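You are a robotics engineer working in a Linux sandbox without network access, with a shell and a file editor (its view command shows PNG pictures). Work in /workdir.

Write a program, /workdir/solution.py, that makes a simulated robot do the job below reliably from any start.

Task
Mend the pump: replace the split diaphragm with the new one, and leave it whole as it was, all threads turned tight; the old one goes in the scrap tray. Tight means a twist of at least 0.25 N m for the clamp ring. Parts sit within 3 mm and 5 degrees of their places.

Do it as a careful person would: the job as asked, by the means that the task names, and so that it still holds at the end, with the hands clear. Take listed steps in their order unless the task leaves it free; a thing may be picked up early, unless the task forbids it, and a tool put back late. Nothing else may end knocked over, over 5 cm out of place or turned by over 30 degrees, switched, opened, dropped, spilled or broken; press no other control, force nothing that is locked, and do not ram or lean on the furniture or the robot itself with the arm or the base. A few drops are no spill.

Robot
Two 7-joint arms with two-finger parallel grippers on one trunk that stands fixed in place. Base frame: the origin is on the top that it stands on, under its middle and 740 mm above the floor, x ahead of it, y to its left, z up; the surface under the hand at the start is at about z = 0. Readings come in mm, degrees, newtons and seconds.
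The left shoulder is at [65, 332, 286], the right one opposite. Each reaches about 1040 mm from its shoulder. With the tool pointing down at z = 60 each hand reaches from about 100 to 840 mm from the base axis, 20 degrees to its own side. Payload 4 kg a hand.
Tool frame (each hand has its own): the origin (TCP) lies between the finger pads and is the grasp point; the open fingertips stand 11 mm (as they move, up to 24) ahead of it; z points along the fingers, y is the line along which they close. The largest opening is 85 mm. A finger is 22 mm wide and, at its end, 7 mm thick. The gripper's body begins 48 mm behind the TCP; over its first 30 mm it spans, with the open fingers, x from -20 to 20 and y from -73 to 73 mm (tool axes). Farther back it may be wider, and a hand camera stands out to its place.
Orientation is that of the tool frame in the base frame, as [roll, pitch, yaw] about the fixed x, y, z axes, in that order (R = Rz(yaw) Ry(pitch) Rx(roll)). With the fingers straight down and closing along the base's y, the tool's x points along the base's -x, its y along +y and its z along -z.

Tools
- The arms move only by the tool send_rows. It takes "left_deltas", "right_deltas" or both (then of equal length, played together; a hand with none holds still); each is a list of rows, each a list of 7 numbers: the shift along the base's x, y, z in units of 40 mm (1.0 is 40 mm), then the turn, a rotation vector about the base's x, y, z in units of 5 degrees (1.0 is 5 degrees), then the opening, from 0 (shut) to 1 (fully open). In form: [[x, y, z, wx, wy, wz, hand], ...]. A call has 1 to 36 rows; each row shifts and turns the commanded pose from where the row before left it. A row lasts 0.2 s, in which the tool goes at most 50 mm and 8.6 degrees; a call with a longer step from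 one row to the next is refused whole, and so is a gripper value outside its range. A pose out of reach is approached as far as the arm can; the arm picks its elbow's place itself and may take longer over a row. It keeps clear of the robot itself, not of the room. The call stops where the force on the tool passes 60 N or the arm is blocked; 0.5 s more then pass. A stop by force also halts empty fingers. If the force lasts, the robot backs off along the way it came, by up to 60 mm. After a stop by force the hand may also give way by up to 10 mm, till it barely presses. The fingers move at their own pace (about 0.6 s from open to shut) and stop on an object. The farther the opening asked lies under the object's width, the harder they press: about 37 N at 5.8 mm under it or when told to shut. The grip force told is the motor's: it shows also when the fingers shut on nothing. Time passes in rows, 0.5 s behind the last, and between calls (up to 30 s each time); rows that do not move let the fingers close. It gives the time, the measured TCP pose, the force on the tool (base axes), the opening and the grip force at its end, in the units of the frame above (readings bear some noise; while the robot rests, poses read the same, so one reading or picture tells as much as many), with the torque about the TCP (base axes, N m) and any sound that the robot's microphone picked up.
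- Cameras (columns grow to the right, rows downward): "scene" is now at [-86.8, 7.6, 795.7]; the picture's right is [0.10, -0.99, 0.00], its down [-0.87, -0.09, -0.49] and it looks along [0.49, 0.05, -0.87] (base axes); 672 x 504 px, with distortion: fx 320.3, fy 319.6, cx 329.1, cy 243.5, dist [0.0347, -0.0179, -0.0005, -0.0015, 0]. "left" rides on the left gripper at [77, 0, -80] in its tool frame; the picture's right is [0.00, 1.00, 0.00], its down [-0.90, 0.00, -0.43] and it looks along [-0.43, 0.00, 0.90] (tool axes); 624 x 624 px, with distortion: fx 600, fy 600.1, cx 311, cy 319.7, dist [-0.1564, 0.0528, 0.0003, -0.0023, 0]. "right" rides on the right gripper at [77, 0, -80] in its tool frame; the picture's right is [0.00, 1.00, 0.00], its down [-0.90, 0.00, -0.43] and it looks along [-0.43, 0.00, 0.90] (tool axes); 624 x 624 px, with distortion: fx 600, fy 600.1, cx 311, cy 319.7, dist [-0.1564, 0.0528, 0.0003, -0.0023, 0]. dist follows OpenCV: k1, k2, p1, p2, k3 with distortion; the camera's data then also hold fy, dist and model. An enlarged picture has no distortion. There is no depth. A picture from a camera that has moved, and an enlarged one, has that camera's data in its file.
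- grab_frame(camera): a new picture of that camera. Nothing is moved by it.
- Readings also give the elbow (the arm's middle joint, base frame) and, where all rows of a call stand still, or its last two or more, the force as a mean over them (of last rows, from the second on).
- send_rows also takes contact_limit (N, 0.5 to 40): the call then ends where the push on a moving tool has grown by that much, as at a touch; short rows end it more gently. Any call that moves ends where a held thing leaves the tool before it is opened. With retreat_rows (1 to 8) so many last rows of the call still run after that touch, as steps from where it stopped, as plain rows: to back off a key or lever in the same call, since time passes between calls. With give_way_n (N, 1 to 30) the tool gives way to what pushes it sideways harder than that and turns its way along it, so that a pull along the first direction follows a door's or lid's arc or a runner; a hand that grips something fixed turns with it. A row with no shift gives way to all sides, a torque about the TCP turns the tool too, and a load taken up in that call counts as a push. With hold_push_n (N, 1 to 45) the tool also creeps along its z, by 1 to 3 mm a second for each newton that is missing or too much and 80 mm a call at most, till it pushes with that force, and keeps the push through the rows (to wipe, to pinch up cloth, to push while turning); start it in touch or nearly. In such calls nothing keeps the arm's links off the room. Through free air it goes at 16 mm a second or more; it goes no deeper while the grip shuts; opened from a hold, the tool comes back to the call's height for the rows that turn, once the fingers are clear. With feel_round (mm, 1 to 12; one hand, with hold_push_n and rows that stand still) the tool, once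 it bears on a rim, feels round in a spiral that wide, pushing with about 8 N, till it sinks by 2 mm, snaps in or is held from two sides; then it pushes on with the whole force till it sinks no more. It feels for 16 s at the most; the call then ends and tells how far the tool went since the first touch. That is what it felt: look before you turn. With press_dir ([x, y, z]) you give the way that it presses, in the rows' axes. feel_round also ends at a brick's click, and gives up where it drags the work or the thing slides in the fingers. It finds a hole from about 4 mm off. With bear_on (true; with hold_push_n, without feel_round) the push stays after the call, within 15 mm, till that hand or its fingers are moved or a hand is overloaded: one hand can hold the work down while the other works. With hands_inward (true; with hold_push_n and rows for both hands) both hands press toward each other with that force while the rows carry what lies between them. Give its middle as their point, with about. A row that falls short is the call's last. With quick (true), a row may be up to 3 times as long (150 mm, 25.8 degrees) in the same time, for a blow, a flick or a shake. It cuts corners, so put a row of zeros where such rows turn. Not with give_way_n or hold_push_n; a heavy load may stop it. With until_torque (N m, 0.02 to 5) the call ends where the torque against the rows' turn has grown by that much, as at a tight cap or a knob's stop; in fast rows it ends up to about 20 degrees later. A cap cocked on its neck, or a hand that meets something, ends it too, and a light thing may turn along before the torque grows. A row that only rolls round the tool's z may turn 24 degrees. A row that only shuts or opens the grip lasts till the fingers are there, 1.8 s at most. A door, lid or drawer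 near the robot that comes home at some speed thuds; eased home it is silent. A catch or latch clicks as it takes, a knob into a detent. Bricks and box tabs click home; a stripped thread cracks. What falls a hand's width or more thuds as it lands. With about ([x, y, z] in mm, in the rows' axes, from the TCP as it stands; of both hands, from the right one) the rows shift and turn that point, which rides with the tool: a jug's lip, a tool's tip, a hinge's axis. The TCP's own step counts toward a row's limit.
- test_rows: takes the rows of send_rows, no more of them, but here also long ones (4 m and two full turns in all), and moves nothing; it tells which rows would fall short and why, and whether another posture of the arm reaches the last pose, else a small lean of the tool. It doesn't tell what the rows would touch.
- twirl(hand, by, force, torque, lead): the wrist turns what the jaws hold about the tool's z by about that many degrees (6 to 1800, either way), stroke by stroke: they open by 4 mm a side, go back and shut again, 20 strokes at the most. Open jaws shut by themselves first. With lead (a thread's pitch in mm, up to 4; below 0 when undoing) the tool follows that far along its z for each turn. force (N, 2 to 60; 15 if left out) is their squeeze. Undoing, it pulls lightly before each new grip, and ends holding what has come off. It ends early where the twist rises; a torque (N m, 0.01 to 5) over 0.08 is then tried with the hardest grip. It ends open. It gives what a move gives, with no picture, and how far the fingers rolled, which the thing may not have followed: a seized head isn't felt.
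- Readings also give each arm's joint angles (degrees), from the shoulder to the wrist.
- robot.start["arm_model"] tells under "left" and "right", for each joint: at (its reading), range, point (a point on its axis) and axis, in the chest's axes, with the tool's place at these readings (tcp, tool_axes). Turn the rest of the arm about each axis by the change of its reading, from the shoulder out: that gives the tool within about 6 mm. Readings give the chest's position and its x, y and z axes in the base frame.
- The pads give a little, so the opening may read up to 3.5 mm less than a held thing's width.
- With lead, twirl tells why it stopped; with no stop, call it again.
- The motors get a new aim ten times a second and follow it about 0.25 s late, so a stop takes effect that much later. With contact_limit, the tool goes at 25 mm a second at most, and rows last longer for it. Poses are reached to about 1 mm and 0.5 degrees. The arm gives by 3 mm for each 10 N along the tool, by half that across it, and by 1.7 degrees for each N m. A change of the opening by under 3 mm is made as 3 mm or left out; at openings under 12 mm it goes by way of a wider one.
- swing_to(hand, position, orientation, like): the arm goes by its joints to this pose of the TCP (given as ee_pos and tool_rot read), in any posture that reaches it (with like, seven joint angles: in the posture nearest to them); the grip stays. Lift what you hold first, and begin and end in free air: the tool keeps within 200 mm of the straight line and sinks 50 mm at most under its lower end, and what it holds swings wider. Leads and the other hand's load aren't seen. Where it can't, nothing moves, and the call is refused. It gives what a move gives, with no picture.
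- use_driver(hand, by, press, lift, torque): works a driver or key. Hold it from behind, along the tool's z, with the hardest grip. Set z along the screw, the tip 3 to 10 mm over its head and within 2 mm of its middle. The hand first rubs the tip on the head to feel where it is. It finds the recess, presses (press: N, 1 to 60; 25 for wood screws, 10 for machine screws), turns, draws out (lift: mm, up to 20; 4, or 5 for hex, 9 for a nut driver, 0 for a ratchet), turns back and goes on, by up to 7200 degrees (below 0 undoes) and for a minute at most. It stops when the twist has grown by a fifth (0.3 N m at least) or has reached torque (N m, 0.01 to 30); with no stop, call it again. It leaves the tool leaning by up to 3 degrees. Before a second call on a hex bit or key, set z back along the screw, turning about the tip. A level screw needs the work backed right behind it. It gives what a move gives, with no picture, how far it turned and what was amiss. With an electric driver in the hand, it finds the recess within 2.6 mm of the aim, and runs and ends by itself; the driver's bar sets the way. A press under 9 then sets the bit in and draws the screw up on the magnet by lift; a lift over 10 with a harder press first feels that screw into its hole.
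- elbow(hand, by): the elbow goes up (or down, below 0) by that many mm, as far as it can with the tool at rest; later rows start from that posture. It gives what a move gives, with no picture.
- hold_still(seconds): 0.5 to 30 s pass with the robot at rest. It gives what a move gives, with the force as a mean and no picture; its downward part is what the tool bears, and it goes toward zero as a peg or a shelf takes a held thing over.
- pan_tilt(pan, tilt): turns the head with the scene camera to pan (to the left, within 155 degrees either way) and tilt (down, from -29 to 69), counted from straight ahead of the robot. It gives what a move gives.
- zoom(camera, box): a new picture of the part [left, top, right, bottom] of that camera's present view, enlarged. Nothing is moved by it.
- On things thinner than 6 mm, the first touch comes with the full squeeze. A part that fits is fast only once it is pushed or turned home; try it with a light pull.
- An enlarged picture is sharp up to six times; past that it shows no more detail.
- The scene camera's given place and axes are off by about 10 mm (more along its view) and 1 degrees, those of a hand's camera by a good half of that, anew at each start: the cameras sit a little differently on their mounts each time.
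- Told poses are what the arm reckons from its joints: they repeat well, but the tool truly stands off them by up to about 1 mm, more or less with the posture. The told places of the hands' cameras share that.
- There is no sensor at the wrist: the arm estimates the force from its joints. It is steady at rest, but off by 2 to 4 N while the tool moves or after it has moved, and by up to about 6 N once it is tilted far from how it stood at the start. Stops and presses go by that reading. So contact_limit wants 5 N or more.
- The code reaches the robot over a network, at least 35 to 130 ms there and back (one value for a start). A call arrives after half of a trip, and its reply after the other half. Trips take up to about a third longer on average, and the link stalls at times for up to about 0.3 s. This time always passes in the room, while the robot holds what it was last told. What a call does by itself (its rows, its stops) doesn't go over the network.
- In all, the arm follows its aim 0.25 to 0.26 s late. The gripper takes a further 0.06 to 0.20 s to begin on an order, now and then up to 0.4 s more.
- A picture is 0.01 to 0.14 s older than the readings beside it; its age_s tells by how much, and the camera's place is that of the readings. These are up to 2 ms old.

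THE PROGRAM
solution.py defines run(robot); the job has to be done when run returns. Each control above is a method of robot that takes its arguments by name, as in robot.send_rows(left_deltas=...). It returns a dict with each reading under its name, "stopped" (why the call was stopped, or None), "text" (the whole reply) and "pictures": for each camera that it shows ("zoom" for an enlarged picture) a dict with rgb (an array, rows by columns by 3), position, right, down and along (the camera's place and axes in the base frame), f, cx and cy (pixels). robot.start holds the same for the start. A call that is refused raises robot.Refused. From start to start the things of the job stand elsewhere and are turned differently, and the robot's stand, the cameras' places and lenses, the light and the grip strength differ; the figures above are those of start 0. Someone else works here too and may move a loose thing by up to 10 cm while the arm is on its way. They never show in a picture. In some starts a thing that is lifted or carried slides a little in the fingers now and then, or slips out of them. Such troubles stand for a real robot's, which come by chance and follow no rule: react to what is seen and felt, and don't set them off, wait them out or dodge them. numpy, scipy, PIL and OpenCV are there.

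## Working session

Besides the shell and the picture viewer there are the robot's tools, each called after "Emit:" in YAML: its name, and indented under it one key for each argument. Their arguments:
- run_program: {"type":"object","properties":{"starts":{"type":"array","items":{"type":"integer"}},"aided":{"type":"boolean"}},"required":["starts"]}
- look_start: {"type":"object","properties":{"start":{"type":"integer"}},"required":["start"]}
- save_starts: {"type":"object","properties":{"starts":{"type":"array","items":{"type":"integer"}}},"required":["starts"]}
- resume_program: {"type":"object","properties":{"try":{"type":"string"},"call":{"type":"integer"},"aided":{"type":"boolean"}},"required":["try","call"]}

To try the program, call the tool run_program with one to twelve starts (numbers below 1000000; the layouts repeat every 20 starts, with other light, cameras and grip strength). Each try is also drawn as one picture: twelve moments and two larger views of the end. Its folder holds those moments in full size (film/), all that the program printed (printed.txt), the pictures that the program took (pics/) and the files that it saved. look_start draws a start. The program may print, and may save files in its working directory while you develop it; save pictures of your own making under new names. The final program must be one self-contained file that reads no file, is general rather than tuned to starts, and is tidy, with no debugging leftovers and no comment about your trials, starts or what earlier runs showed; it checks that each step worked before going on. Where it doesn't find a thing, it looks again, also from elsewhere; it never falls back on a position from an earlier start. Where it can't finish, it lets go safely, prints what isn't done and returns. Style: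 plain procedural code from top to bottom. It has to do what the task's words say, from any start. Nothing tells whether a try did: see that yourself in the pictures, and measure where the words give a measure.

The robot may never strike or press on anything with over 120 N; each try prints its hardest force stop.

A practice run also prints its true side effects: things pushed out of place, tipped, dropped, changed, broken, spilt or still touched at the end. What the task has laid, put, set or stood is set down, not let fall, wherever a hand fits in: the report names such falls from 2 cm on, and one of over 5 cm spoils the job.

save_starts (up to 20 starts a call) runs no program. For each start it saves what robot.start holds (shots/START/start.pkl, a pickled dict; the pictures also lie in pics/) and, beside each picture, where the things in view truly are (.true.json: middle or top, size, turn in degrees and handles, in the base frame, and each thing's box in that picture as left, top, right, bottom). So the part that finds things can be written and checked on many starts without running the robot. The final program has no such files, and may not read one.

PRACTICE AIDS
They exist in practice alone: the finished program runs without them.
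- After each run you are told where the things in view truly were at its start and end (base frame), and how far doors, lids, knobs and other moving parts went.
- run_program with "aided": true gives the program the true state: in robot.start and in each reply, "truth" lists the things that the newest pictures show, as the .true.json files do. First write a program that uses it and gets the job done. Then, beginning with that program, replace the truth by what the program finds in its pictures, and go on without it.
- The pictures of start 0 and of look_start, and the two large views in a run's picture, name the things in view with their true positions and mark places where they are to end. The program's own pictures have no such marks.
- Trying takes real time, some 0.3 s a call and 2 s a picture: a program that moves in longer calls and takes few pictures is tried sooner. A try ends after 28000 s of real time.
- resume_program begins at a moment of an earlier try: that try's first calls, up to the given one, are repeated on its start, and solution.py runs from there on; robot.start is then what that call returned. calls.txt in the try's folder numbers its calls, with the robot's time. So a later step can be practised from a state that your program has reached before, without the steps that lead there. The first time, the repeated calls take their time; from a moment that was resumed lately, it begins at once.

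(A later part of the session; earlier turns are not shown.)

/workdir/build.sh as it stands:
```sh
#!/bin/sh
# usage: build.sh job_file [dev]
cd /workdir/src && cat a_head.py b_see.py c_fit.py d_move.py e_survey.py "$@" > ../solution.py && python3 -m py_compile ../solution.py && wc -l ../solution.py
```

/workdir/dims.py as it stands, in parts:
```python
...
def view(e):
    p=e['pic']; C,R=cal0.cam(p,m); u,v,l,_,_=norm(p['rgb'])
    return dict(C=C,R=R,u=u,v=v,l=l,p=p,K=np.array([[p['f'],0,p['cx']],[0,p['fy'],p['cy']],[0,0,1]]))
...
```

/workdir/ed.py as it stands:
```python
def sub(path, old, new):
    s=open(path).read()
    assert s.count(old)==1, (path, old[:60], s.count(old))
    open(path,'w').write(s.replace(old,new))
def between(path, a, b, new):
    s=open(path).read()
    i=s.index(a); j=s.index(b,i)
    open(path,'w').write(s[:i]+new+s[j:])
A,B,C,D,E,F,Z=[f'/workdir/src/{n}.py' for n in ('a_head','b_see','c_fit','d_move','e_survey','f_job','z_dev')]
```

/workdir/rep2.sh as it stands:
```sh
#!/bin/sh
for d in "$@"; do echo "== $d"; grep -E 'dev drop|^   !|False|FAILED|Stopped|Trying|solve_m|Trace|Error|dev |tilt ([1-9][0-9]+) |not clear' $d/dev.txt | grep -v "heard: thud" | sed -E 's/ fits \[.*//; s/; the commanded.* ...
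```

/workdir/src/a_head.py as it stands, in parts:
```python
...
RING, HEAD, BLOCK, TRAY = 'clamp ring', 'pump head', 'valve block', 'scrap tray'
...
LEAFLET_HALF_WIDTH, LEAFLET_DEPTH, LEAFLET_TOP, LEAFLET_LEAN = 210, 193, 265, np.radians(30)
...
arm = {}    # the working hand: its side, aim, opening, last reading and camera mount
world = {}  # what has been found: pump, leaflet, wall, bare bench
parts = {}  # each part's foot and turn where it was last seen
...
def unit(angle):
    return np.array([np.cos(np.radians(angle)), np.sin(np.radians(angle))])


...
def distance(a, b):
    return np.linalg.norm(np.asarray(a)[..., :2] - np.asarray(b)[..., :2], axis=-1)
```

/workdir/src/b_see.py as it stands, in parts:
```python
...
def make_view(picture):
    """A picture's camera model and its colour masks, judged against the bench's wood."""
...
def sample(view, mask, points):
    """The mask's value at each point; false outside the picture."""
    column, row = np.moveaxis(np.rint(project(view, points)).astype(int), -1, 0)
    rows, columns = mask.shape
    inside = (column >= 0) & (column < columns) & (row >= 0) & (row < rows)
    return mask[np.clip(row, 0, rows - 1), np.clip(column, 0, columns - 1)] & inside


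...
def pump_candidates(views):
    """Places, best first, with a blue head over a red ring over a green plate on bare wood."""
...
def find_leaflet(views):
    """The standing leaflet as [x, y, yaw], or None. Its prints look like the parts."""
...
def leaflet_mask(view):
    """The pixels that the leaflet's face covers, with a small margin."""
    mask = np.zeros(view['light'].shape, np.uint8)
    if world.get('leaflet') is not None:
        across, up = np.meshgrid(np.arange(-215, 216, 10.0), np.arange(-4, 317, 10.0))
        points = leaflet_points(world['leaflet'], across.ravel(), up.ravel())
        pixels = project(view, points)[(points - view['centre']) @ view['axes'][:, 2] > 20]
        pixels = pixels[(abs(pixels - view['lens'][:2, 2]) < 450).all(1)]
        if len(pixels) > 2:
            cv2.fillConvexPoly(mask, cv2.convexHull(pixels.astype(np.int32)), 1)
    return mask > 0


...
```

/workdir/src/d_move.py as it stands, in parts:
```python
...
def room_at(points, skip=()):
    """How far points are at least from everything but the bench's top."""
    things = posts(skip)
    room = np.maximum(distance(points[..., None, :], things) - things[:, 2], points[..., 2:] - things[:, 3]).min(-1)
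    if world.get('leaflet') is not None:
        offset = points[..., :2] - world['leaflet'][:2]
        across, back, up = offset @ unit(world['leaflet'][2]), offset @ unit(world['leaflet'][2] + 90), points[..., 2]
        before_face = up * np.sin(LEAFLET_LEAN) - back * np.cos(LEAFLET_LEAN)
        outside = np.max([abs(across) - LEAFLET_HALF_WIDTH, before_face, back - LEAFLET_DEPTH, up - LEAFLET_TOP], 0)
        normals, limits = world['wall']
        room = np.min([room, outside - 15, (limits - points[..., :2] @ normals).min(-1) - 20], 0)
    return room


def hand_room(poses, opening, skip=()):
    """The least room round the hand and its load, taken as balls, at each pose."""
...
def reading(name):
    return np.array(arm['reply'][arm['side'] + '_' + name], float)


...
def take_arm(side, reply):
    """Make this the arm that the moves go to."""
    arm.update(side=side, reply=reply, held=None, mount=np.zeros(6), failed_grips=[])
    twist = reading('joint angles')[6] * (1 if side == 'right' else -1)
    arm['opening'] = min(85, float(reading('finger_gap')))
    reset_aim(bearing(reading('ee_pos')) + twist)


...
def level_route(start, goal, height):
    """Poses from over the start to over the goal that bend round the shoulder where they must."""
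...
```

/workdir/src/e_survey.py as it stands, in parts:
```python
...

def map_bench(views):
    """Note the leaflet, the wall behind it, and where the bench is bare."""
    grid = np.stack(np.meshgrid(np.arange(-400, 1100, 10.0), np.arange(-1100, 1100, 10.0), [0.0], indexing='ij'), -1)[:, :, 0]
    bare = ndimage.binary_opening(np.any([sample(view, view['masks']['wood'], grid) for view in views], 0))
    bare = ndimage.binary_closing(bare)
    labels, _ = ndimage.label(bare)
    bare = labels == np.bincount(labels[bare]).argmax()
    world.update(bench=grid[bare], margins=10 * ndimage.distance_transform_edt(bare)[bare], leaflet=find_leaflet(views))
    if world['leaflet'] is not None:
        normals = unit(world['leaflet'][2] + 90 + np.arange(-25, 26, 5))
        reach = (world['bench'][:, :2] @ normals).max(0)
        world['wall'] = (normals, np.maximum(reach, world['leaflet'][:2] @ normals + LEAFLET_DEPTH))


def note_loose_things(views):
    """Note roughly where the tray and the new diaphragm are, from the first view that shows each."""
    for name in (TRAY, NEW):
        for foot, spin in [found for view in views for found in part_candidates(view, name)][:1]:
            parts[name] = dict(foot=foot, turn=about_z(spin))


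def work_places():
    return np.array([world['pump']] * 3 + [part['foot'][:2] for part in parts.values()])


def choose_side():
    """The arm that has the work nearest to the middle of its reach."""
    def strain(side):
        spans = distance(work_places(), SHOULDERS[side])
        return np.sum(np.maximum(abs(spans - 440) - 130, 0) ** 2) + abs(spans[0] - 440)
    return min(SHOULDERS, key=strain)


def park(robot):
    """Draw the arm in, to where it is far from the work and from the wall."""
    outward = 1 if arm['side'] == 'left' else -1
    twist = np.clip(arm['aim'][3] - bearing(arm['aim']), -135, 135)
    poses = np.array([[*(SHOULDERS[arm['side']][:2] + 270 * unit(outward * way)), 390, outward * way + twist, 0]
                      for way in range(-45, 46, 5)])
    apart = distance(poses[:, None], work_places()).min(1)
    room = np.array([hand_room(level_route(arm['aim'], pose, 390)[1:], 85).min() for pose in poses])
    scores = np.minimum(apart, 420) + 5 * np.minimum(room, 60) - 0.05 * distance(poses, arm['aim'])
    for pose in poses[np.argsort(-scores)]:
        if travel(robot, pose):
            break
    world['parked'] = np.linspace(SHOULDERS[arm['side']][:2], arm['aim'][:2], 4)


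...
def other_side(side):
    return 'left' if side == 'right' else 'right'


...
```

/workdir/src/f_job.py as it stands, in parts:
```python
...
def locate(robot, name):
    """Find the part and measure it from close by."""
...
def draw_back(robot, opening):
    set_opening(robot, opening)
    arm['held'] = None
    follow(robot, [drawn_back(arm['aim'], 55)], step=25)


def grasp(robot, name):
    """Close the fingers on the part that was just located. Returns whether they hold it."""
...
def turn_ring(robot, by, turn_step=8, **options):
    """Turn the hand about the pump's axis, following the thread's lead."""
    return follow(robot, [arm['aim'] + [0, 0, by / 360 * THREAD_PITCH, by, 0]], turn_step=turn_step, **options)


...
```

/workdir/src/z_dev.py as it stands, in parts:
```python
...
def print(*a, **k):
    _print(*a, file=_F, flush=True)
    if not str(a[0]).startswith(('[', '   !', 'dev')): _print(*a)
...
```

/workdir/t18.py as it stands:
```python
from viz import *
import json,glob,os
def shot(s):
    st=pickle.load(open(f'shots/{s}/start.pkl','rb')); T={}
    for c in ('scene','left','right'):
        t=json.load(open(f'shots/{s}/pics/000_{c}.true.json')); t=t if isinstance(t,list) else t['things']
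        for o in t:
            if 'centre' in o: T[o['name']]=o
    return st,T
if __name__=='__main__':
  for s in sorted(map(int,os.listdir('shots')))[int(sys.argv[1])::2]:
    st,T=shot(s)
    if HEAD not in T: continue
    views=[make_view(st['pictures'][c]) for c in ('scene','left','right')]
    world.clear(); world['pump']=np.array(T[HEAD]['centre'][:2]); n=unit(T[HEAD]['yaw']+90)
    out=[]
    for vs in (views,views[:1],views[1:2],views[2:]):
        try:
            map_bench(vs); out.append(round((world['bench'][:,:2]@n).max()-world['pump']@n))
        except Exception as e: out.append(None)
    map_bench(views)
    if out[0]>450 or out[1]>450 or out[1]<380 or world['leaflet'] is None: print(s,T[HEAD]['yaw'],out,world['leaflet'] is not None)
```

```bash
cd /workdir; cat > p1.py <<'E'
from ed import *
between(E,"def map_bench(views):","def note_loose_things",'''def map_bench(views):
    """Note where the bench is bare, the leaflet, and the wall behind it; with no leaflet, any edge may have a wall.

    A view without the pump may show so little wood that it takes the wall or the floor for it.
    """
    grid = np.stack(np.meshgrid(np.arange(-400, 1100, 10.0), np.arange(-1100, 1100, 10.0), [0.0], indexing='ij'), -1)[:, :, 0]
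    with_pump = [view for view in views if sample(view, np.isfinite(view['light']), np.r_[world['pump'], 125])]
    bare = ndimage.binary_opening(np.any([sample(view, view['masks']['wood'], grid) for view in with_pump], 0))
    bare = ndimage.binary_closing(bare)
    labels, _ = ndimage.label(bare)
    bare = labels == np.bincount(labels[bare]).argmax()
    leaflet = find_leaflet(views)
    normals = unit(np.arange(0, 360, 10) if leaflet is None else leaflet[2] + 90 + np.arange(-25, 26, 5))
    limits = (grid[bare][:, :2] @ normals).max(0) - 30
    if leaflet is not None:
        limits = np.maximum(limits, leaflet[:2] @ normals + LEAFLET_DEPTH)
    world.update(bench=grid[bare], margins=10 * ndimage.distance_transform_edt(bare)[bare], leaflet=leaflet, wall=(normals, limits))


''')
sub(D,"""    if world.get('leaflet') is not None:
        offset =""","""    normals, limits = world['wall']
    room = np.minimum(room, (limits - points[..., :2] @ normals).min(-1) - 20)
    if world['leaflet'] is not None:
        offset =""")
sub(D,"""        normals, limits = world['wall']
        room = np.min([room, outside - 15, (limits - points[..., :2] @ normals).min(-1) - 20], 0)
""","""        room = np.minimum(room, outside - 15)
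""")
E
python3 p1.py; cat > t19.py <<'E'
from t18 import *
import viz
G=viz.__dict__
for s in sorted(map(int,os.listdir('shots')))[int(sys.argv[1])::2]:
    st,T=shot(s)
    if HEAD not in T: continue
    views=[make_view(st['pictures'][c]) for c in ('scene','left','right')]
    world.clear(); parts.clear(); arm.clear()
    P=pump_candidates(views)
    if not P: print(s,'no pump'); continue
    world['pump']=P[0]; n=unit(T[HEAD]['yaw']+90); wall=np.array(T[HEAD]['centre'][:2])@n+420
    map_bench(views); note_loose_things(views)
    take_arm(other_side(choose_side()),st)
    got=[]
    G['travel']=lambda r,p: (got.append(p),True)[1]
    park(None); p=got[0]
    route=level_route(arm['aim'],p,390)
    print(s%20,s,arm['side'],p[:2].round(),'to wall',round(wall-p[:2]@n),'route',round((wall-route[:,:2]@n).min()),'start',round(wall-arm['aim'][:2]@n),'work',round(distance(p,work_places()).min()),'room',hand_room(p,85).round(),world['leaflet'] is not None)
E
(python3 t19.py 0 > v/o1.txt 2>&1 & python3 t19.py 1 > v/o2.txt 2>&1; wait); cat v/o1.txt v/o2.txt | sort -n | awk '{k=$1" "$3" "$4" "$5; if(k!=p) print; p=k}'
```

```text
0 0 right [ 256. -523.] to wall 484 route 364 start 364 work 390 room [101.] True
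1 1 left [310. 218.] to wall 167 route 167 start 277 work 251 room [-71.] True
1 101 left [326. 262.] to wall 124 route 124 start 162 work 266 room [-79.] True
1 121 left [310. 218.] to wall 167 route 167 start 320 work 259 room [-41.] True
1 301 left [299. 197.] to wall 190 route 180 start 179 work 238 room [-100.] True
2 102 left [286. 177.] to wall 162 route 162 start 225 work 237 room [-87.] True
2 2 left [299. 197.] to wall 139 route 139 start 180 work 237 room [-76.] True
2 302 left [286. 177.] to wall 162 route 162 start 180 work 228 room [-76.] True
3 103 right [ 256. -523.] to wall 434 route 340 start 340 work 363 room [-31.] True
4 104 left [286. 177.] to wall 354 route 99 start 97 work 412 room [-83.] True
4 124 left [299. 197.] to wall 341 route 183 start 183 work 437 room [-80.] True
4 4 left [310. 218.] to wall 330 route 187 start 187 work 438 room [-70.] True
5 105 left [310. 218.] to wall 166 route 164 start 164 work 222 room [-97.] True
5 125 left [299. 197.] to wall 189 route 189 start 246 work 204 room [-79.] True
5 305 left [310. 218.] to wall 166 route 166 start 187 work 217 room [-100.] True
5 5 left [319. 240.] to wall 145 route 145 start 146 work 235 room [-90.] True
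6 106 right [ 256. -141.] to wall 721 route 703 start 703 work 472 room [-113.] True
6 346 right [ 272. -158.] to wall 744 route 683 start 683 work 507 room [-169.] False
6 6 right [ 256. -141.] to wall 721 route 664 start 664 work 474 room [-96.] True
7 107 left [310. 218.] to wall 166 route 166 start 230 work 278 room [-72.] True
7 127 left [319. 240.] to wall 145 route 145 start 234 work 285 room [-62.] True
8 108 right [ 256. -523.] to wall 434 route 341 start 341 work 375 room [22.] True
9 109 right [ 256. -523.] to wall 434 route 354 start 354 work 341 room [12.] True
10 10 right [ 256. -523.] to wall 434 route 314 start 314 work 435 room [99.] True
10 110 right [ 272. -506.] to wall 418 route 320 start 320 work 419 room [95.] True
10 310 right [ 256. -523.] to wall 434 route 324 start 324 work 426 room [99.] True
11 11 right [ 256. -523.] to wall 384 route 327 start 347 work 281 room [68.] True
12 112 left [256. 523.] to wall 384 route 316 start 316 work 244 room [76.] True
13 113 left [310. 218.] to wall 167 route 167 start 250 work 226 room [-73.] True
13 13 left [299. 197.] to wall 190 route 190 start 330 work 222 room [-51.] True
13 133 left [310. 218.] to wall 167 route 167 start 218 work 222 room [-70.] True
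13 313 left [319. 240.] to wall 145 route 145 start 158 work 247 room [-90.] True
14 114 left [256. 523.] to wall 434 route 232 start 232 work 408 room [99.] True
15 115 left [272. 158.] to wall 186 route 172 start 172 work 235 room [-71.] True
15 135 left [286. 177.] to wall 162 route 162 start 216 work 245 room [-86.] True
15 15 left [310. 218.] to wall 117 route 117 start 118 work 299 room [-97.] True
15 315 left [299. 197.] to wall 139 route 135 start 135 work 279 room [-102.] True
16 116 left [310. 218.] to wall 166 route 166 start 260 work 264 room [-72.] True
16 136 left [299. 197.] to wall 189 route 189 start 262 work 257 room [-81.] True
16 316 left [286. 177.] to wall 212 route 212 start 228 work 242 room [-75.] True
17 117 right [ 256. -523.] to wall 434 route 332 start 332 work 376 room [28.] True
18 118 left [299. 197.] to wall 189 route 189 start 225 work 205 room [-75.] True
18 18 left [310. 218.] to wall 166 route 166 start 179 work 221 room [-99.] True
18 318 left [319. 240.] to wall 145 route 145 start 161 work 230 room [-91.] True
19 119 left [256. 523.] to wall 384 route 181 start 181 work 336 room [99.] True
19 19 right [ 256. -523.] to wall 384 route 298 start 298 work 367 room [16.] True
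```

```bash
cd /workdir; grep -h "park" runs/026*/dev.txt | cut -c1-70; cat > p1.py <<'E'
from ed import *
sub(E,"""    room = np.array([hand_room(level_route(arm['aim'], pose, 390)[1:], 85).min() for pose in poses])
    scores = np.minimum(apart, 420) + 5 * np.minimum(room, 60) - 0.05 * distance(poses, arm['aim'])
""","""    rooms = [np.minimum(hand_room(level_route(arm['aim'], pose, 390)[1:], 85), 60) for pose in poses]
    scores = np.minimum(apart, 420) + [4 * room.min() + room[-1] for room in rooms] - 0.05 * distance(poses, arm['aim'])
""")
E
python3 p1.py; (python3 t19.py 0 > v/o1.txt 2>&1 & python3 t19.py 1 > v/o2.txt 2>&1; wait); cat v/o1.txt v/o2.txt | sort -n | grep left | awk '{k=$1" "$3" "$4" "$5; if(k!=p) print; p=k}'
```

```text
[2|-1] park right [ 255.9 -141.1  390.   172.6    0. ] j [ 43.7  -5.7 
[2|-1] park left [255.9 522.9 390.  -90.    0. ] j [-37.7  -5.5   6.4 
[2|-1] park left [ 325.8  262.1  390.  -150.     0. ] j [ 19.2  -5.7  
[2|-1] park left [255.9 522.9 390.  -90.    0. ] j [-16.7  -6.9  24.  
[2|-1] park left [ 309.7  217.9  390.  -160.     0. ] j [  7.4  -5.4 -
[2|-1] park left [ 309.7  217.9  390.  -160.     0. ] j [ 27.4  -5.6  
[4|-1] park right [ 255.9 -522.9  390.    89.9    0. ] j [-15.3  -6.8 
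[8|-1] park left [ 325.8  401.9  390.  -120.     0. ] j [ -6.4  -4.7  
[2|-1] park left [255.9 522.9 390.  -90.    0. ] j [-24.6  -6.2  17.9 
[2|-1] park left [ 298.8  197.   390.  -158.2    0. ] j [ 54.   -6.8  
[2|-1] park right [ 255.9 -141.1  390.   177.9    0. ] j [ 43.2  -5.8 
[2|-1] park right [ 255.9 -141.1  390.   175.4    0. ] j [ 50.2  -6.2 
1 1 left [310. 218.] to wall 167 route 167 start 277 work 251 room [-71.] True
1 101 left [326. 262.] to wall 124 route 124 start 162 work 266 room [-79.] True
1 121 left [310. 218.] to wall 167 route 167 start 320 work 259 room [-41.] True
1 301 left [299. 197.] to wall 190 route 180 start 179 work 238 room [-100.] True
2 102 left [286. 177.] to wall 162 route 162 start 225 work 237 room [-87.] True
2 2 left [299. 197.] to wall 139 route 139 start 180 work 237 room [-76.] True
2 302 left [286. 177.] to wall 162 route 162 start 180 work 228 room [-76.] True
4 104 left [286. 177.] to wall 354 route 99 start 97 work 412 room [-83.] True
4 124 left [299. 197.] to wall 341 route 183 start 183 work 437 room [-80.] True
4 4 left [310. 218.] to wall 330 route 187 start 187 work 438 room [-70.] True
5 105 left [310. 218.] to wall 166 route 164 start 164 work 222 room [-97.] True
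5 125 left [299. 197.] to wall 189 route 189 start 246 work 204 room [-79.] True
5 305 left [310. 218.] to wall 166 route 166 start 187 work 217 room [-100.] True
7 107 left [310. 218.] to wall 166 route 166 start 230 work 278 room [-72.] True
7 127 left [319. 240.] to wall 145 route 145 start 234 work 285 room [-62.] True
12 112 left [256. 523.] to wall 384 route 316 start 316 work 244 room [76.] True
13 113 left [310. 218.] to wall 167 route 167 start 250 work 226 room [-73.] True
13 13 left [299. 197.] to wall 190 route 190 start 330 work 222 room [-51.] True
13 133 left [310. 218.] to wall 167 route 167 start 218 work 222 room [-70.] True
13 313 left [319. 240.] to wall 145 route 145 start 158 work 247 room [-90.] True
14 114 left [256. 523.] to wall 434 route 232 start 232 work 408 room [99.] True
15 115 left [272. 158.] to wall 186 route 172 start 172 work 235 room [-71.] True
15 135 left [286. 177.] to wall 162 route 162 start 216 work 245 room [-86.] True
15 315 left [299. 197.] to wall 139 route 135 start 135 work 279 room [-102.] True
16 116 left [310. 218.] to wall 166 route 166 start 260 work 264 room [-72.] True
16 136 left [299. 197.] to wall 189 route 189 start 262 work 257 room [-81.] True
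16 316 left [286. 177.] to wall 212 route 212 start 228 work 242 room [-75.] True
18 118 left [299. 197.] to wall 189 route 189 start 225 work 205 room [-75.] True
18 18 left [310. 218.] to wall 166 route 166 start 179 work 221 room [-99.] True
18 318 left [319. 240.] to wall 145 route 145 start 161 work 230 room [-91.] True
19 119 left [256. 523.] to wall 384 route 181 start 181 work 336 room [99.] True
```

```bash
cd /workdir; cat > src/y_exp.py <<'E'

def _probe(robot, label):
    out = []
    for _ in range(25):
        turn_ring(robot, 2); out.append(round(float(reading('moment')[2]), 2))
    for _ in range(10):
        turn_ring(robot, 12); out.append(round(float(reading('moment')[2]), 2))
    print(label, out)
_unscrew = unscrew
def unscrew(robot):
    _probe(robot, 'start twist'); _unscrew(robot)
_tighten = tighten
def tighten(robot):
    _tighten(robot)
    locate(robot, RING); grasp(robot, RING); _probe(robot, 'end twist'); draw_back(robot, 85)
E
./build.sh f_job.py y_exp.py z_dev.py
```

```text
1677 ../solution.py
```

Emit:
run_program:
  starts: [318,314]
  aided: true

```text
start 318: the program ran to its end; ended at 503 s after 347 calls; force stops 0; side effects: none; picture: runs/028_start318/film.png
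truly, at the start (base frame, mm): new diaphragm middle [421.0, -221.0, 10.0], turned 50.0 degrees; pump head middle [332.0, -163.0, 123.0], turned -45.0 degrees; clamp ring middle [332.0, -163.0, 101.0], turned -45.0 degrees; scrap tray inside top [163.0, 49.0, 4.0], turned -45.0 degrees; pump leaflet middle [552.0, -65.0, 133.0], turned -49.0 degrees
truly, at the end (base frame, mm): new diaphragm middle [332.0, -163.0, 98.0], turned 78.0 degrees; pump head middle [332.0, -163.0, 123.0], turned -45.0 degrees; clamp ring middle [332.0, -163.0, 102.0], turned 170.0 degrees; split diaphragm middle [163.0, 51.0, 14.0], turned 0.0 degrees; scrap tray inside top [163.0, 49.0, 4.0], turned -45.0 degrees; pump leaflet middle [552.0, -65.0, 133.0], turned -49.0 degrees; scrap tray middle [163.0, 49.0, 13.0], turned -45.0 degrees
start twist [-0.05, -0.08, 0.11, 0.24, -0.01, 0.03, 0.1, 0.05, 0.04, -0.02, -0.04, 0.1, 0.01, 0.23, 0.07, 0.01, 0.05, 0.14, 0.0, 0.0, 0.02, 0.0, -0.12, 0.0, 0.05, 0.08, 0.06, 0.1, -0.01, 0.06, 0.13, -0.01, -0.03, 0.03, -0.01]
end twist [-0.46, -0.41, -0.28, 0.21, -0.08, 0.09, 0.11, 0.08, 0.08, 0.06, 0.16, 0.14, 0.12, 0.12, 0.09, 0.11, -0.01, 0.11, 0.18, 0.12, 0.02, 0.07, 0.1, 0.18, 0.14, 0.0, 0.08, 0.13, 0.19, 0.06, 0.1, 0.02, 0.08, 0.06, 0.07]
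The pump is mended.
calls 347 pics 33 clock 502.9 real 744

start 314: the program ran to its end; ended at 578 s after 406 calls; force stops 0; side effects: none; picture: runs/028_start314/film.png
truly, at the start (base frame, mm): new diaphragm middle [351.0, -284.0, 10.0], turned 42.0 degrees; pump head middle [270.0, -150.0, 123.0], turned -90.0 degrees; clamp ring middle [270.0, -150.0, 101.0], turned -90.0 degrees; scrap tray inside top [300.0, 120.0, 4.0], turned -90.0 degrees; pump leaflet middle [530.0, -26.0, 133.0], turned -96.0 degrees; scrap tray middle [300.0, 120.0, 13.0], turned -90.0 degrees
truly, at the end (base frame, mm): pump head middle [270.0, -151.0, 123.0], turned -90.0 degrees; clamp ring middle [270.0, -150.0, 102.0], turned 81.0 degrees; split diaphragm middle [300.0, 121.0, 14.0], turned -73.0 degrees; scrap tray inside top [300.0, 120.0, 4.0], turned -90.0 degrees; pump leaflet middle [530.0, -26.0, 133.0], turned -96.0 degrees; scrap tray middle [300.0, 120.0, 13.0], turned -90.0 degrees; fuse block middle [325.0, 688.0, 9.0], turned -90.0 degrees
start twist [-0.22, -0.17, -0.05, -0.04, 0.02, 0.02, 0.01, 0.02, 0.04, 0.04, 0.01, 0.02, -0.02, -0.05, 0.0, -0.1, -0.08, -0.06, 0.06, 0.01, -0.12, -0.13, 0.08, -0.02, -0.03, 0.02, -0.04, -0.01, -0.01, 0.02, 0.05, 0.01, 0.01, -0.06, -0.02]
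end twist [-0.52, -0.5, -0.47, -0.24, -0.34, -1.04, -0.79, -0.4, -0.44, -0.23, -0.06, 0.02, 0.03, 0.0, -0.01, -0.1, -0.14, 0.06, 0.07, 0.07, 0.1, 0.06, -0.04, 0.01, 0.06, -0.02, -0.01, 0.04, 0.1, 0.01, 0.03, 0.08, 0.05, -0.01, 0.01]
The pump is mended.
calls 406 pics 36 clock 577.9 real 873
```

```bash
cd /workdir; rm src/y_exp.py; ./build.sh f_job.py z_dev.py; df -h . | tail -1; du -sh runs
```

```text
1662 ../solution.py
/dev/vda        252G  3.7G   78G   5% /
1.8G	runs
```

Emit:
run_program:
  starts: [400,401,402,403,404,405,406,407,408,409,410,411]
  aided: true

```text
start 400: the program ran to its end; ended at 487 s after 308 calls; force stops 0; side effects: none; picture: runs/029_start400/film.png
truly, at the start (base frame, mm): new diaphragm middle [320.0, -156.0, 10.0], turned -177.0 degrees; pump head middle [320.0, 100.0, 123.0], turned -90.0 degrees; clamp ring middle [320.0, 100.0, 101.0], turned -90.0 degrees; scrap tray inside top [350.0, 370.0, 4.0], turned -90.0 degrees; pump leaflet middle [517.0, 11.0, 133.0], turned -106.0 degrees; scrap tray middle [350.0, 370.0, 13.0], turned -90.0 degrees
truly, at the end (base frame, mm): pump head middle [320.0, 100.0, 123.0], turned -91.0 degrees; clamp ring middle [320.0, 100.0, 101.0], turned 23.0 degrees; split diaphragm middle [351.0, 371.0, 14.0], turned -83.0 degrees; scrap tray inside top [350.0, 370.0, 4.0], turned -90.0 degrees; pump leaflet middle [517.0, 11.0, 133.0], turned -106.0 degrees; scrap tray middle [350.0, 370.0, 13.0], turned -90.0 degrees
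The pump is mended.
calls 308 pics 34 clock 486.9 real 674

start 401: the program ran to its end; ended at 479 s after 300 calls; force stops 0; side effects: none; picture: runs/029_start401/film.png
truly, at the start (base frame, mm): new diaphragm middle [537.0, -424.0, 10.0], turned 16.0 degrees; pump head middle [403.0, -233.0, 123.0], turned -45.0 degrees; clamp ring middle [403.0, -233.0, 101.0], turned -45.0 degrees; scrap tray inside top [233.0, -21.0, 4.0], turned -45.0 degrees; pump leaflet middle [500.0, -30.0, 133.0], turned -40.0 degrees; scrap tray middle [233.0, -21.0, 13.0], turned -45.0 degrees
truly, at the end (base frame, mm): pump head middle [403.0, -233.0, 123.0], turned -45.0 degrees; clamp ring middle [403.0, -233.0, 101.0], turned 62.0 degrees; split diaphragm middle [233.0, -21.0, 14.0], turned 1.0 degrees; scrap tray inside top [233.0, -21.0, 4.0], turned -45.0 degrees; pump leaflet middle [500.0, -30.0, 133.0], turned -40.0 degrees; scrap tray middle [233.0, -21.0, 13.0], turned -45.0 degrees
The pump is mended.
calls 300 pics 31 clock 478.9 real 677

start 402: the program ran to its end; ended at 462 s after 283 calls; force stops 0; side effects: none; picture: runs/029_start402/film.png
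truly, at the start (base frame, mm): new diaphragm middle [488.0, -369.0, 10.0], turned -27.0 degrees; pump head middle [332.0, -233.0, 123.0], turned -45.0 degrees; clamp ring middle [332.0, -233.0, 101.0], turned -45.0 degrees; scrap tray inside top [163.0, -21.0, 4.0], turned -45.0 degrees; pump leaflet middle [558.0, -123.0, 133.0], turned -43.0 degrees; scrap tray middle [163.0, -21.0, 13.0], turned -45.0 degrees
truly, at the end (base frame, mm): pump head middle [332.0, -233.0, 123.0], turned -46.0 degrees; clamp ring middle [332.0, -233.0, 101.0], turned 71.0 degrees; split diaphragm middle [162.0, -20.0, 14.0], turned 13.0 degrees; scrap tray inside top [163.0, -21.0, 4.0], turned -45.0 degrees; pump leaflet middle [558.0, -123.0, 133.0], turned -43.0 degrees; scrap tray middle [163.0, -21.0, 13.0], turned -45.0 degrees
The pump is mended.
calls 283 pics 31 clock 461.9 real 688

start 403: the program ran to its end; ended at 475 s after 290 calls; force stops 0; side effects: none; picture: runs/029_start403/film.png
truly, at the start (base frame, mm): new diaphragm middle [142.0, -170.0, 10.0], turned 120.0 degrees; pump head middle [270.0, -150.0, 123.0], turned -90.0 degrees; clamp ring middle [270.0, -150.0, 101.0], turned -90.0 degrees; scrap tray inside top [300.0, 120.0, 4.0], turned -90.0 degrees; pump leaflet middle [500.0, -229.0, 133.0], turned -98.0 degrees; scrap tray middle [300.0, 120.0, 13.0], turned -90.0 degrees
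truly, at the end (base frame, mm): pump head middle [270.0, -149.0, 123.0], turned -90.0 degrees; clamp ring middle [270.0, -150.0, 101.0], turned 17.0 degrees; split diaphragm middle [300.0, 121.0, 14.0], turned -72.0 degrees; scrap tray inside top [300.0, 120.0, 4.0], turned -90.0 degrees; pump leaflet middle [500.0, -229.0, 133.0], turned -98.0 degrees; scrap tray middle [300.0, 120.0, 13.0], turned -90.0 degrees
The pump is mended.
calls 290 pics 32 clock 474.9 real 666

start 404: the program ran to its end; ended at 454 s after 276 calls; force stops 0; side effects: none; picture: runs/029_start404/film.png
truly, at the start (base frame, mm): pump head middle [220.0, -500.0, 123.0], turned -90.0 degrees; clamp ring middle [220.0, -500.0, 101.0], turned -90.0 degrees; scrap tray inside top [250.0, -230.0, 4.0], turned -90.0 degrees; pump leaflet middle [485.0, -568.0, 133.0], turned -93.0 degrees
truly, at the end (base frame, mm): pump head middle [220.0, -500.0, 123.0], turned -90.0 degrees; clamp ring middle [220.0, -500.0, 101.0], turned 5.0 degrees; split diaphragm middle [251.0, -231.0, 14.0], turned -16.0 degrees; scrap tray inside top [250.0, -230.0, 4.0], turned -90.0 degrees; pump leaflet middle [485.0, -568.0, 133.0], turned -93.0 degrees; scrap tray middle [250.0, -230.0, 13.0], turned -90.0 degrees; fuse block middle [275.0, 338.0, 9.0], turned -90.0 degrees
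The pump is mended.
calls 276 pics 35 clock 453.9 real 623

start 405: the program ran to its end; ended at 463 s after 278 calls; force stops 0; side effects: none; picture: runs/029_start405/film.png
truly, at the start (base frame, mm): new diaphragm middle [389.0, -280.0, 10.0], turned -83.0 degrees; pump head middle [332.0, -163.0, 123.0], turned -45.0 degrees; clamp ring middle [332.0, -163.0, 101.0], turned -45.0 degrees; scrap tray inside top [163.0, 49.0, 4.0], turned -45.0 degrees; pump leaflet middle [595.0, -69.0, 133.0], turned -60.0 degrees
truly, at the end (base frame, mm): new diaphragm middle [333.0, -163.0, 98.0], turned -63.0 degrees; pump head middle [333.0, -163.0, 123.0], turned -46.0 degrees; clamp ring middle [332.0, -163.0, 101.0], turned 19.0 degrees; split diaphragm middle [163.0, 49.0, 14.0], turned -45.0 degrees; scrap tray inside top [163.0, 50.0, 4.0], turned -45.0 degrees; pump leaflet middle [595.0, -69.0, 133.0], turned -60.0 degrees; scrap tray middle [163.0, 50.0, 13.0], turned -45.0 degrees
The pump is mended.
calls 278 pics 32 clock 463.3 real 657

start 406: the program ran to its end; ended at 435 s after 276 calls; force stops 0; side effects: none; picture: runs/029_start406/film.png
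truly, at the start (base frame, mm): new diaphragm middle [627.0, 425.0, 10.0], turned 64.0 degrees; pump head middle [481.0, 509.0, 123.0], turned 45.0 degrees; clamp ring middle [481.0, 509.0, 101.0], turned 45.0 degrees; scrap tray inside top [269.0, 339.0, 4.0], turned 45.0 degrees; pump leaflet middle [405.0, 688.0, 133.0], turned 48.0 degrees
truly, at the end (base frame, mm): pump head middle [480.0, 509.0, 123.0], turned 43.0 degrees; clamp ring middle [481.0, 509.0, 101.0], turned 111.0 degrees; split diaphragm middle [267.0, 341.0, 14.0], turned 17.0 degrees; scrap tray inside top [269.0, 339.0, 4.0], turned 45.0 degrees; pump leaflet middle [405.0, 688.0, 133.0], turned 48.0 degrees; scrap tray middle [269.0, 339.0, 13.0], turned 45.0 degrees
The pump is mended.
calls 276 pics 32 clock 434.6 real 627

start 407: the program ran to its end; ended at 438 s after 275 calls; force stops 0; side effects: none; picture: runs/029_start407/film.png
truly, at the start (base frame, mm): new diaphragm middle [398.0, -155.0, 10.0], turned -89.0 degrees; pump head middle [438.0, -269.0, 123.0], turned -45.0 degrees; clamp ring middle [438.0, -269.0, 101.0], turned -45.0 degrees; scrap tray inside top [269.0, -57.0, 4.0], turned -45.0 degrees; pump leaflet middle [619.0, -82.0, 133.0], turned -50.0 degrees
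truly, at the end (base frame, mm): new diaphragm middle [439.0, -269.0, 98.0], turned -114.0 degrees; pump head middle [438.0, -269.0, 123.0], turned -45.0 degrees; clamp ring middle [438.0, -269.0, 101.0], turned 65.0 degrees; split diaphragm middle [270.0, -56.0, 14.0], turned -6.0 degrees; scrap tray inside top [269.0, -57.0, 4.0], turned -45.0 degrees; pump leaflet middle [619.0, -82.0, 133.0], turned -50.0 degrees; scrap tray middle [269.0, -57.0, 13.0], turned -45.0 degrees
The pump is mended.
calls 275 pics 32 clock 438.4 real 615

start 408: the program ran to its end; ended at 458 s after 283 calls; force stops 0; side effects: none; picture: runs/029_start408/film.png
truly, at the start (base frame, mm): new diaphragm middle [408.0, -165.0, 10.0], turned -68.0 degrees; pump head middle [270.0, -150.0, 123.0], turned -90.0 degrees; clamp ring middle [270.0, -150.0, 101.0], turned -90.0 degrees; scrap tray inside top [300.0, 120.0, 4.0], turned -90.0 degrees; pump leaflet middle [568.0, -210.0, 133.0], turned -88.0 degrees
truly, at the end (base frame, mm): pump head middle [270.0, -150.0, 123.0], turned -90.0 degrees; clamp ring middle [270.0, -150.0, 101.0], turned 18.0 degrees; split diaphragm middle [302.0, 120.0, 14.0], turned -64.0 degrees; scrap tray inside top [300.0, 120.0, 4.0], turned -90.0 degrees; pump leaflet middle [568.0, -210.0, 133.0], turned -88.0 degrees; scrap tray middle [300.0, 120.0, 13.0], turned -90.0 degrees
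The pump is mended.
calls 283 pics 32 clock 458.1 real 658

start 409: the program ran to its end; ended at 444 s after 284 calls; force stops 0; side effects: none; picture: runs/029_start409/film.png
truly, at the start (base frame, mm): new diaphragm middle [136.0, -181.0, 10.0], turned 61.0 degrees; pump head middle [270.0, -150.0, 123.0], turned -90.0 degrees; clamp ring middle [270.0, -150.0, 101.0], turned -90.0 degrees; scrap tray inside top [300.0, 120.0, 4.0], turned -90.0 degrees; pump leaflet middle [519.0, -46.0, 133.0], turned -79.0 degrees; scrap tray middle [300.0, 120.0, 13.0], turned -90.0 degrees
truly, at the end (base frame, mm): pump head middle [270.0, -150.0, 123.0], turned -90.0 degrees; clamp ring middle [270.0, -150.0, 101.0], turned 15.0 degrees; split diaphragm middle [301.0, 119.0, 14.0], turned -71.0 degrees; scrap tray inside top [300.0, 120.0, 4.0], turned -90.0 degrees; pump leaflet middle [519.0, -46.0, 133.0], turned -79.0 degrees; scrap tray middle [300.0, 120.0, 13.0], turned -90.0 degrees
The pump is mended.
calls 284 pics 31 clock 443.6 real 634

start 410: the program ran to its end; ended at 473 s after 283 calls; force stops 0; side effects: none; picture: runs/029_start410/film.png
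truly, at the start (base frame, mm): new diaphragm middle [240.0, -89.0, 10.0], turned 113.0 degrees; pump head middle [270.0, 50.0, 123.0], turned -90.0 degrees; clamp ring middle [270.0, 50.0, 101.0], turned -90.0 degrees; scrap tray inside top [300.0, 320.0, 4.0], turned -90.0 degrees; pump leaflet middle [498.0, 152.0, 133.0], turned -83.0 degrees; scrap tray middle [300.0, 320.0, 13.0], turned -90.0 degrees
truly, at the end (base frame, mm): pump head middle [269.0, 50.0, 123.0], turned -90.0 degrees; clamp ring middle [270.0, 50.0, 101.0], turned 15.0 degrees; split diaphragm middle [311.0, 294.0, 14.0], turned -39.0 degrees; scrap tray inside top [300.0, 320.0, 4.0], turned -90.0 degrees; pump leaflet middle [498.0, 152.0, 133.0], turned -83.0 degrees; scrap tray middle [300.0, 320.0, 13.0], turned -90.0 degrees
The pump is mended.
calls 283 pics 33 clock 472.9 real 655

start 411: the program ran to its end; ended at 473 s after 295 calls; force stops 0; side effects: none; picture: runs/029_start411/film.png
truly, at the start (base frame, mm): new diaphragm middle [286.0, -243.0, 10.0], turned 57.0 degrees; pump head middle [220.0, -100.0, 123.0], turned -90.0 degrees; clamp ring middle [220.0, -100.0, 101.0], turned -90.0 degrees; scrap tray inside top [250.0, 170.0, 4.0], turned -90.0 degrees; pump leaflet middle [471.0, 3.0, 133.0], turned -77.0 degrees
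truly, at the end (base frame, mm): pump head middle [220.0, -100.0, 123.0], turned -90.0 degrees; clamp ring middle [220.0, -100.0, 101.0], turned 26.0 degrees; split diaphragm middle [261.0, 170.0, 14.0], turned -54.0 degrees; scrap tray inside top [250.0, 170.0, 4.0], turned -90.0 degrees; pump leaflet middle [471.0, 3.0, 133.0], turned -77.0 degrees; scrap tray middle [250.0, 170.0, 13.0], turned -90.0 degrees
The pump is mended.
calls 295 pics 34 clock 472.7 real 638
```

```bash
cd /workdir; sh rep2.sh runs/029_start* | grep -v solve_mount; for s in 405 406; do echo; grep turn_ring runs/029_start$s/dev.txt | tail -n +6 | cut -c1-110; tail -4 runs/029_start$s/dev.txt | cut -c1-160; done
```

```text
== runs/029_start400
== runs/029_start401
== runs/029_start402
== runs/029_start403
== runs/029_start404
== runs/029_start405
== runs/029_start406
== runs/029_start407
== runs/029_start408
== runs/029_start409
== runs/029_start410
== runs/029_start411
[176|20] close_on False 35 gap 17.1 0.0
[178|20] grasp valve block False aim [ 79.8 -152.7 88.5 -43. 0. ] gap 55.1 0.1

[237|29] turn_ring -240  aim [119.3 -87.6] M -0.21 F [-0.5  0.2  0.5] j7 -123.8
[241|29] turn_ring -240  aim [118.  -87.6] M -0.1 F [-1.7 -2.2  1.9] j7 -124.5
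[245|29] turn_ring -240  aim [116.7 -87.6] M -0.03 F [-1.3  1.4 -0.1] j7 -123.4
[249|29] turn_ring -240  aim [115.4 -87.6] M -0.18 F [ 0.4 -0.5  0.3] j7 -124.6
[253|29] turn_ring -62  aim [115.1  90.4] M -0.03 F [-0.1 -1.6  1.2] j7 17.6
[254|29] turn_ring -178 stopped in row 23 aim [114.8  26.7] M -0.37 F [-1.1  0.4  0.4] j7 -31.8
[255|29] turn_ring -2  aim [114.7  24.7] M 0.32 F [-0.3 -0.9  0.3] j7 -31.9
[256|29] turn_ring -2  aim [114.7  22.7] M 0.28 F [-2.5 -1.7 -1. ] j7 -33.5
[257|29] turn_ring -2  aim [114.7  20.7] M 0.25 F [-0.7 -2.2 -0.1] j7 -35.2
[258|29] turn_ring -2  aim [114.7  18.7] M 0.23 F [-0.6 -1.6  0.5] j7 -36.7
[259|29] turn_ring -2  aim [114.7  16.7] M 0.34 F [ 0.4 -0.2  1.1] j7 -38.3
[260|29] turn_ring -2  aim [114.7  14.7] M 0.1 F [ 0.1 -0.2  2.4] j7 -40.1
[261|29] turn_ring -2  aim [114.7  12.7] M 0.1 F [-0.2 -1.4  1.5] j7 -41.5
[262|29] turn_ring -2  aim [114.7  10.7] M 0.39 F [ 0.2 -2.   1.6] j7 -42.6
[263|29] turn_ring -2  aim [114.7   8.7] M 0.35 F [-0.6 -1.   0.8] j7 -44.0
[264|29] turn_ring -2  aim [114.7   6.7] M 0.69 F [-0.4 -1.9  0.4] j7 -45.7
[265|29] turn_ring -2  aim [114.7   4.7] M 0.64 F [-1.3 -3.3 -0.7] j7 -47.1
[271|30] locate clamp ring [ 332.2 -162.5   92. ] tilt 0 fit 1.00 m0.0 | err [0.2 0.5 0. ] spin 0.0 T tilt 0 z 92.0 yaw 19.0
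[275|31] locate pump head [ 332.2 -163.1  100. ] tilt 0 fit 0.72 m1.0 | err [-0.8 -0.1  0. ] spin -0.4 T tilt 0 z 100.0 yaw -46.0
The pump is mended.
calls 278 pics 32 clock 463.3 real 657

[237|29] turn_ring -240  aim [119.3 -96.9] M 0.16 F [-1.7 -3.9  1.1] j7 89.3
[241|29] turn_ring -240  aim [118.  -96.9] M 0.08 F [-1.9 -4.5 -0.1] j7 89.0
[245|29] turn_ring -240  aim [116.7 -96.9] M 0.2 F [-1.2 -5.7  0.5] j7 89.2
[249|29] turn_ring -240  aim [115.4 -96.9] M -0.03 F [-1.4 -3.2  1. ] j7 89.0
[253|29] turn_ring -62  aim [115.1  81.1] M -0.01 F [-2.5 -3.1  0.2] j7 -56.3
[254|29] turn_ring -178 stopped in row 22 aim [114.8  20.3] M -0.43 F [-1.7 -3.6  1.4] j7 -7.6
[255|29] turn_ring -2  aim [114.8  18.3] M 0.55 F [-1.5 -1.3 -0.2] j7 -6.3
[256|29] turn_ring -2  aim [114.8  16.3] M 0.01 F [-0.9 -1.  -0.5] j7 -4.9
[257|29] turn_ring -2  aim [114.8  14.3] M 0.42 F [ 0.5 -2.9 -1.1] j7 -3.5
[258|29] turn_ring -2  aim [114.8  12.3] M 0.93 F [-0.2  0.   0.2] j7 -1.8
[259|29] turn_ring -2  aim [114.8  10.3] M 0.08 F [ 0.4  0.1 -0.4] j7 -0.5
[260|29] turn_ring -2  aim [114.8   8.3] M 0.66 F [0.3 1.1 0.2] j7 0.8
[261|29] turn_ring -2  aim [114.8   6.3] M 1.33 F [-0.4 -3.5  0.4] j7 2.4
[262|29] turn_ring -2  aim [114.8   4.3] M 1.27 F [ 1.  -2.3  0. ] j7 3.6
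[269|30] locate clamp ring [481.6 509.6  92. ] tilt 0 fit 1.00 m0.0 | err [0.6 0.6 0. ] spin 0.0 T tilt 0 z 92.0 yaw 111.0
[273|31] locate pump head [480.4 509.8 100. ] tilt 0 fit 0.65 m1.0 | err [0.4 0.8 0. ] spin 2.3 T tilt 0 z 100.0 yaw 43.0
The pump is mended.
calls 276 pics 32 clock 434.6 real 627
```

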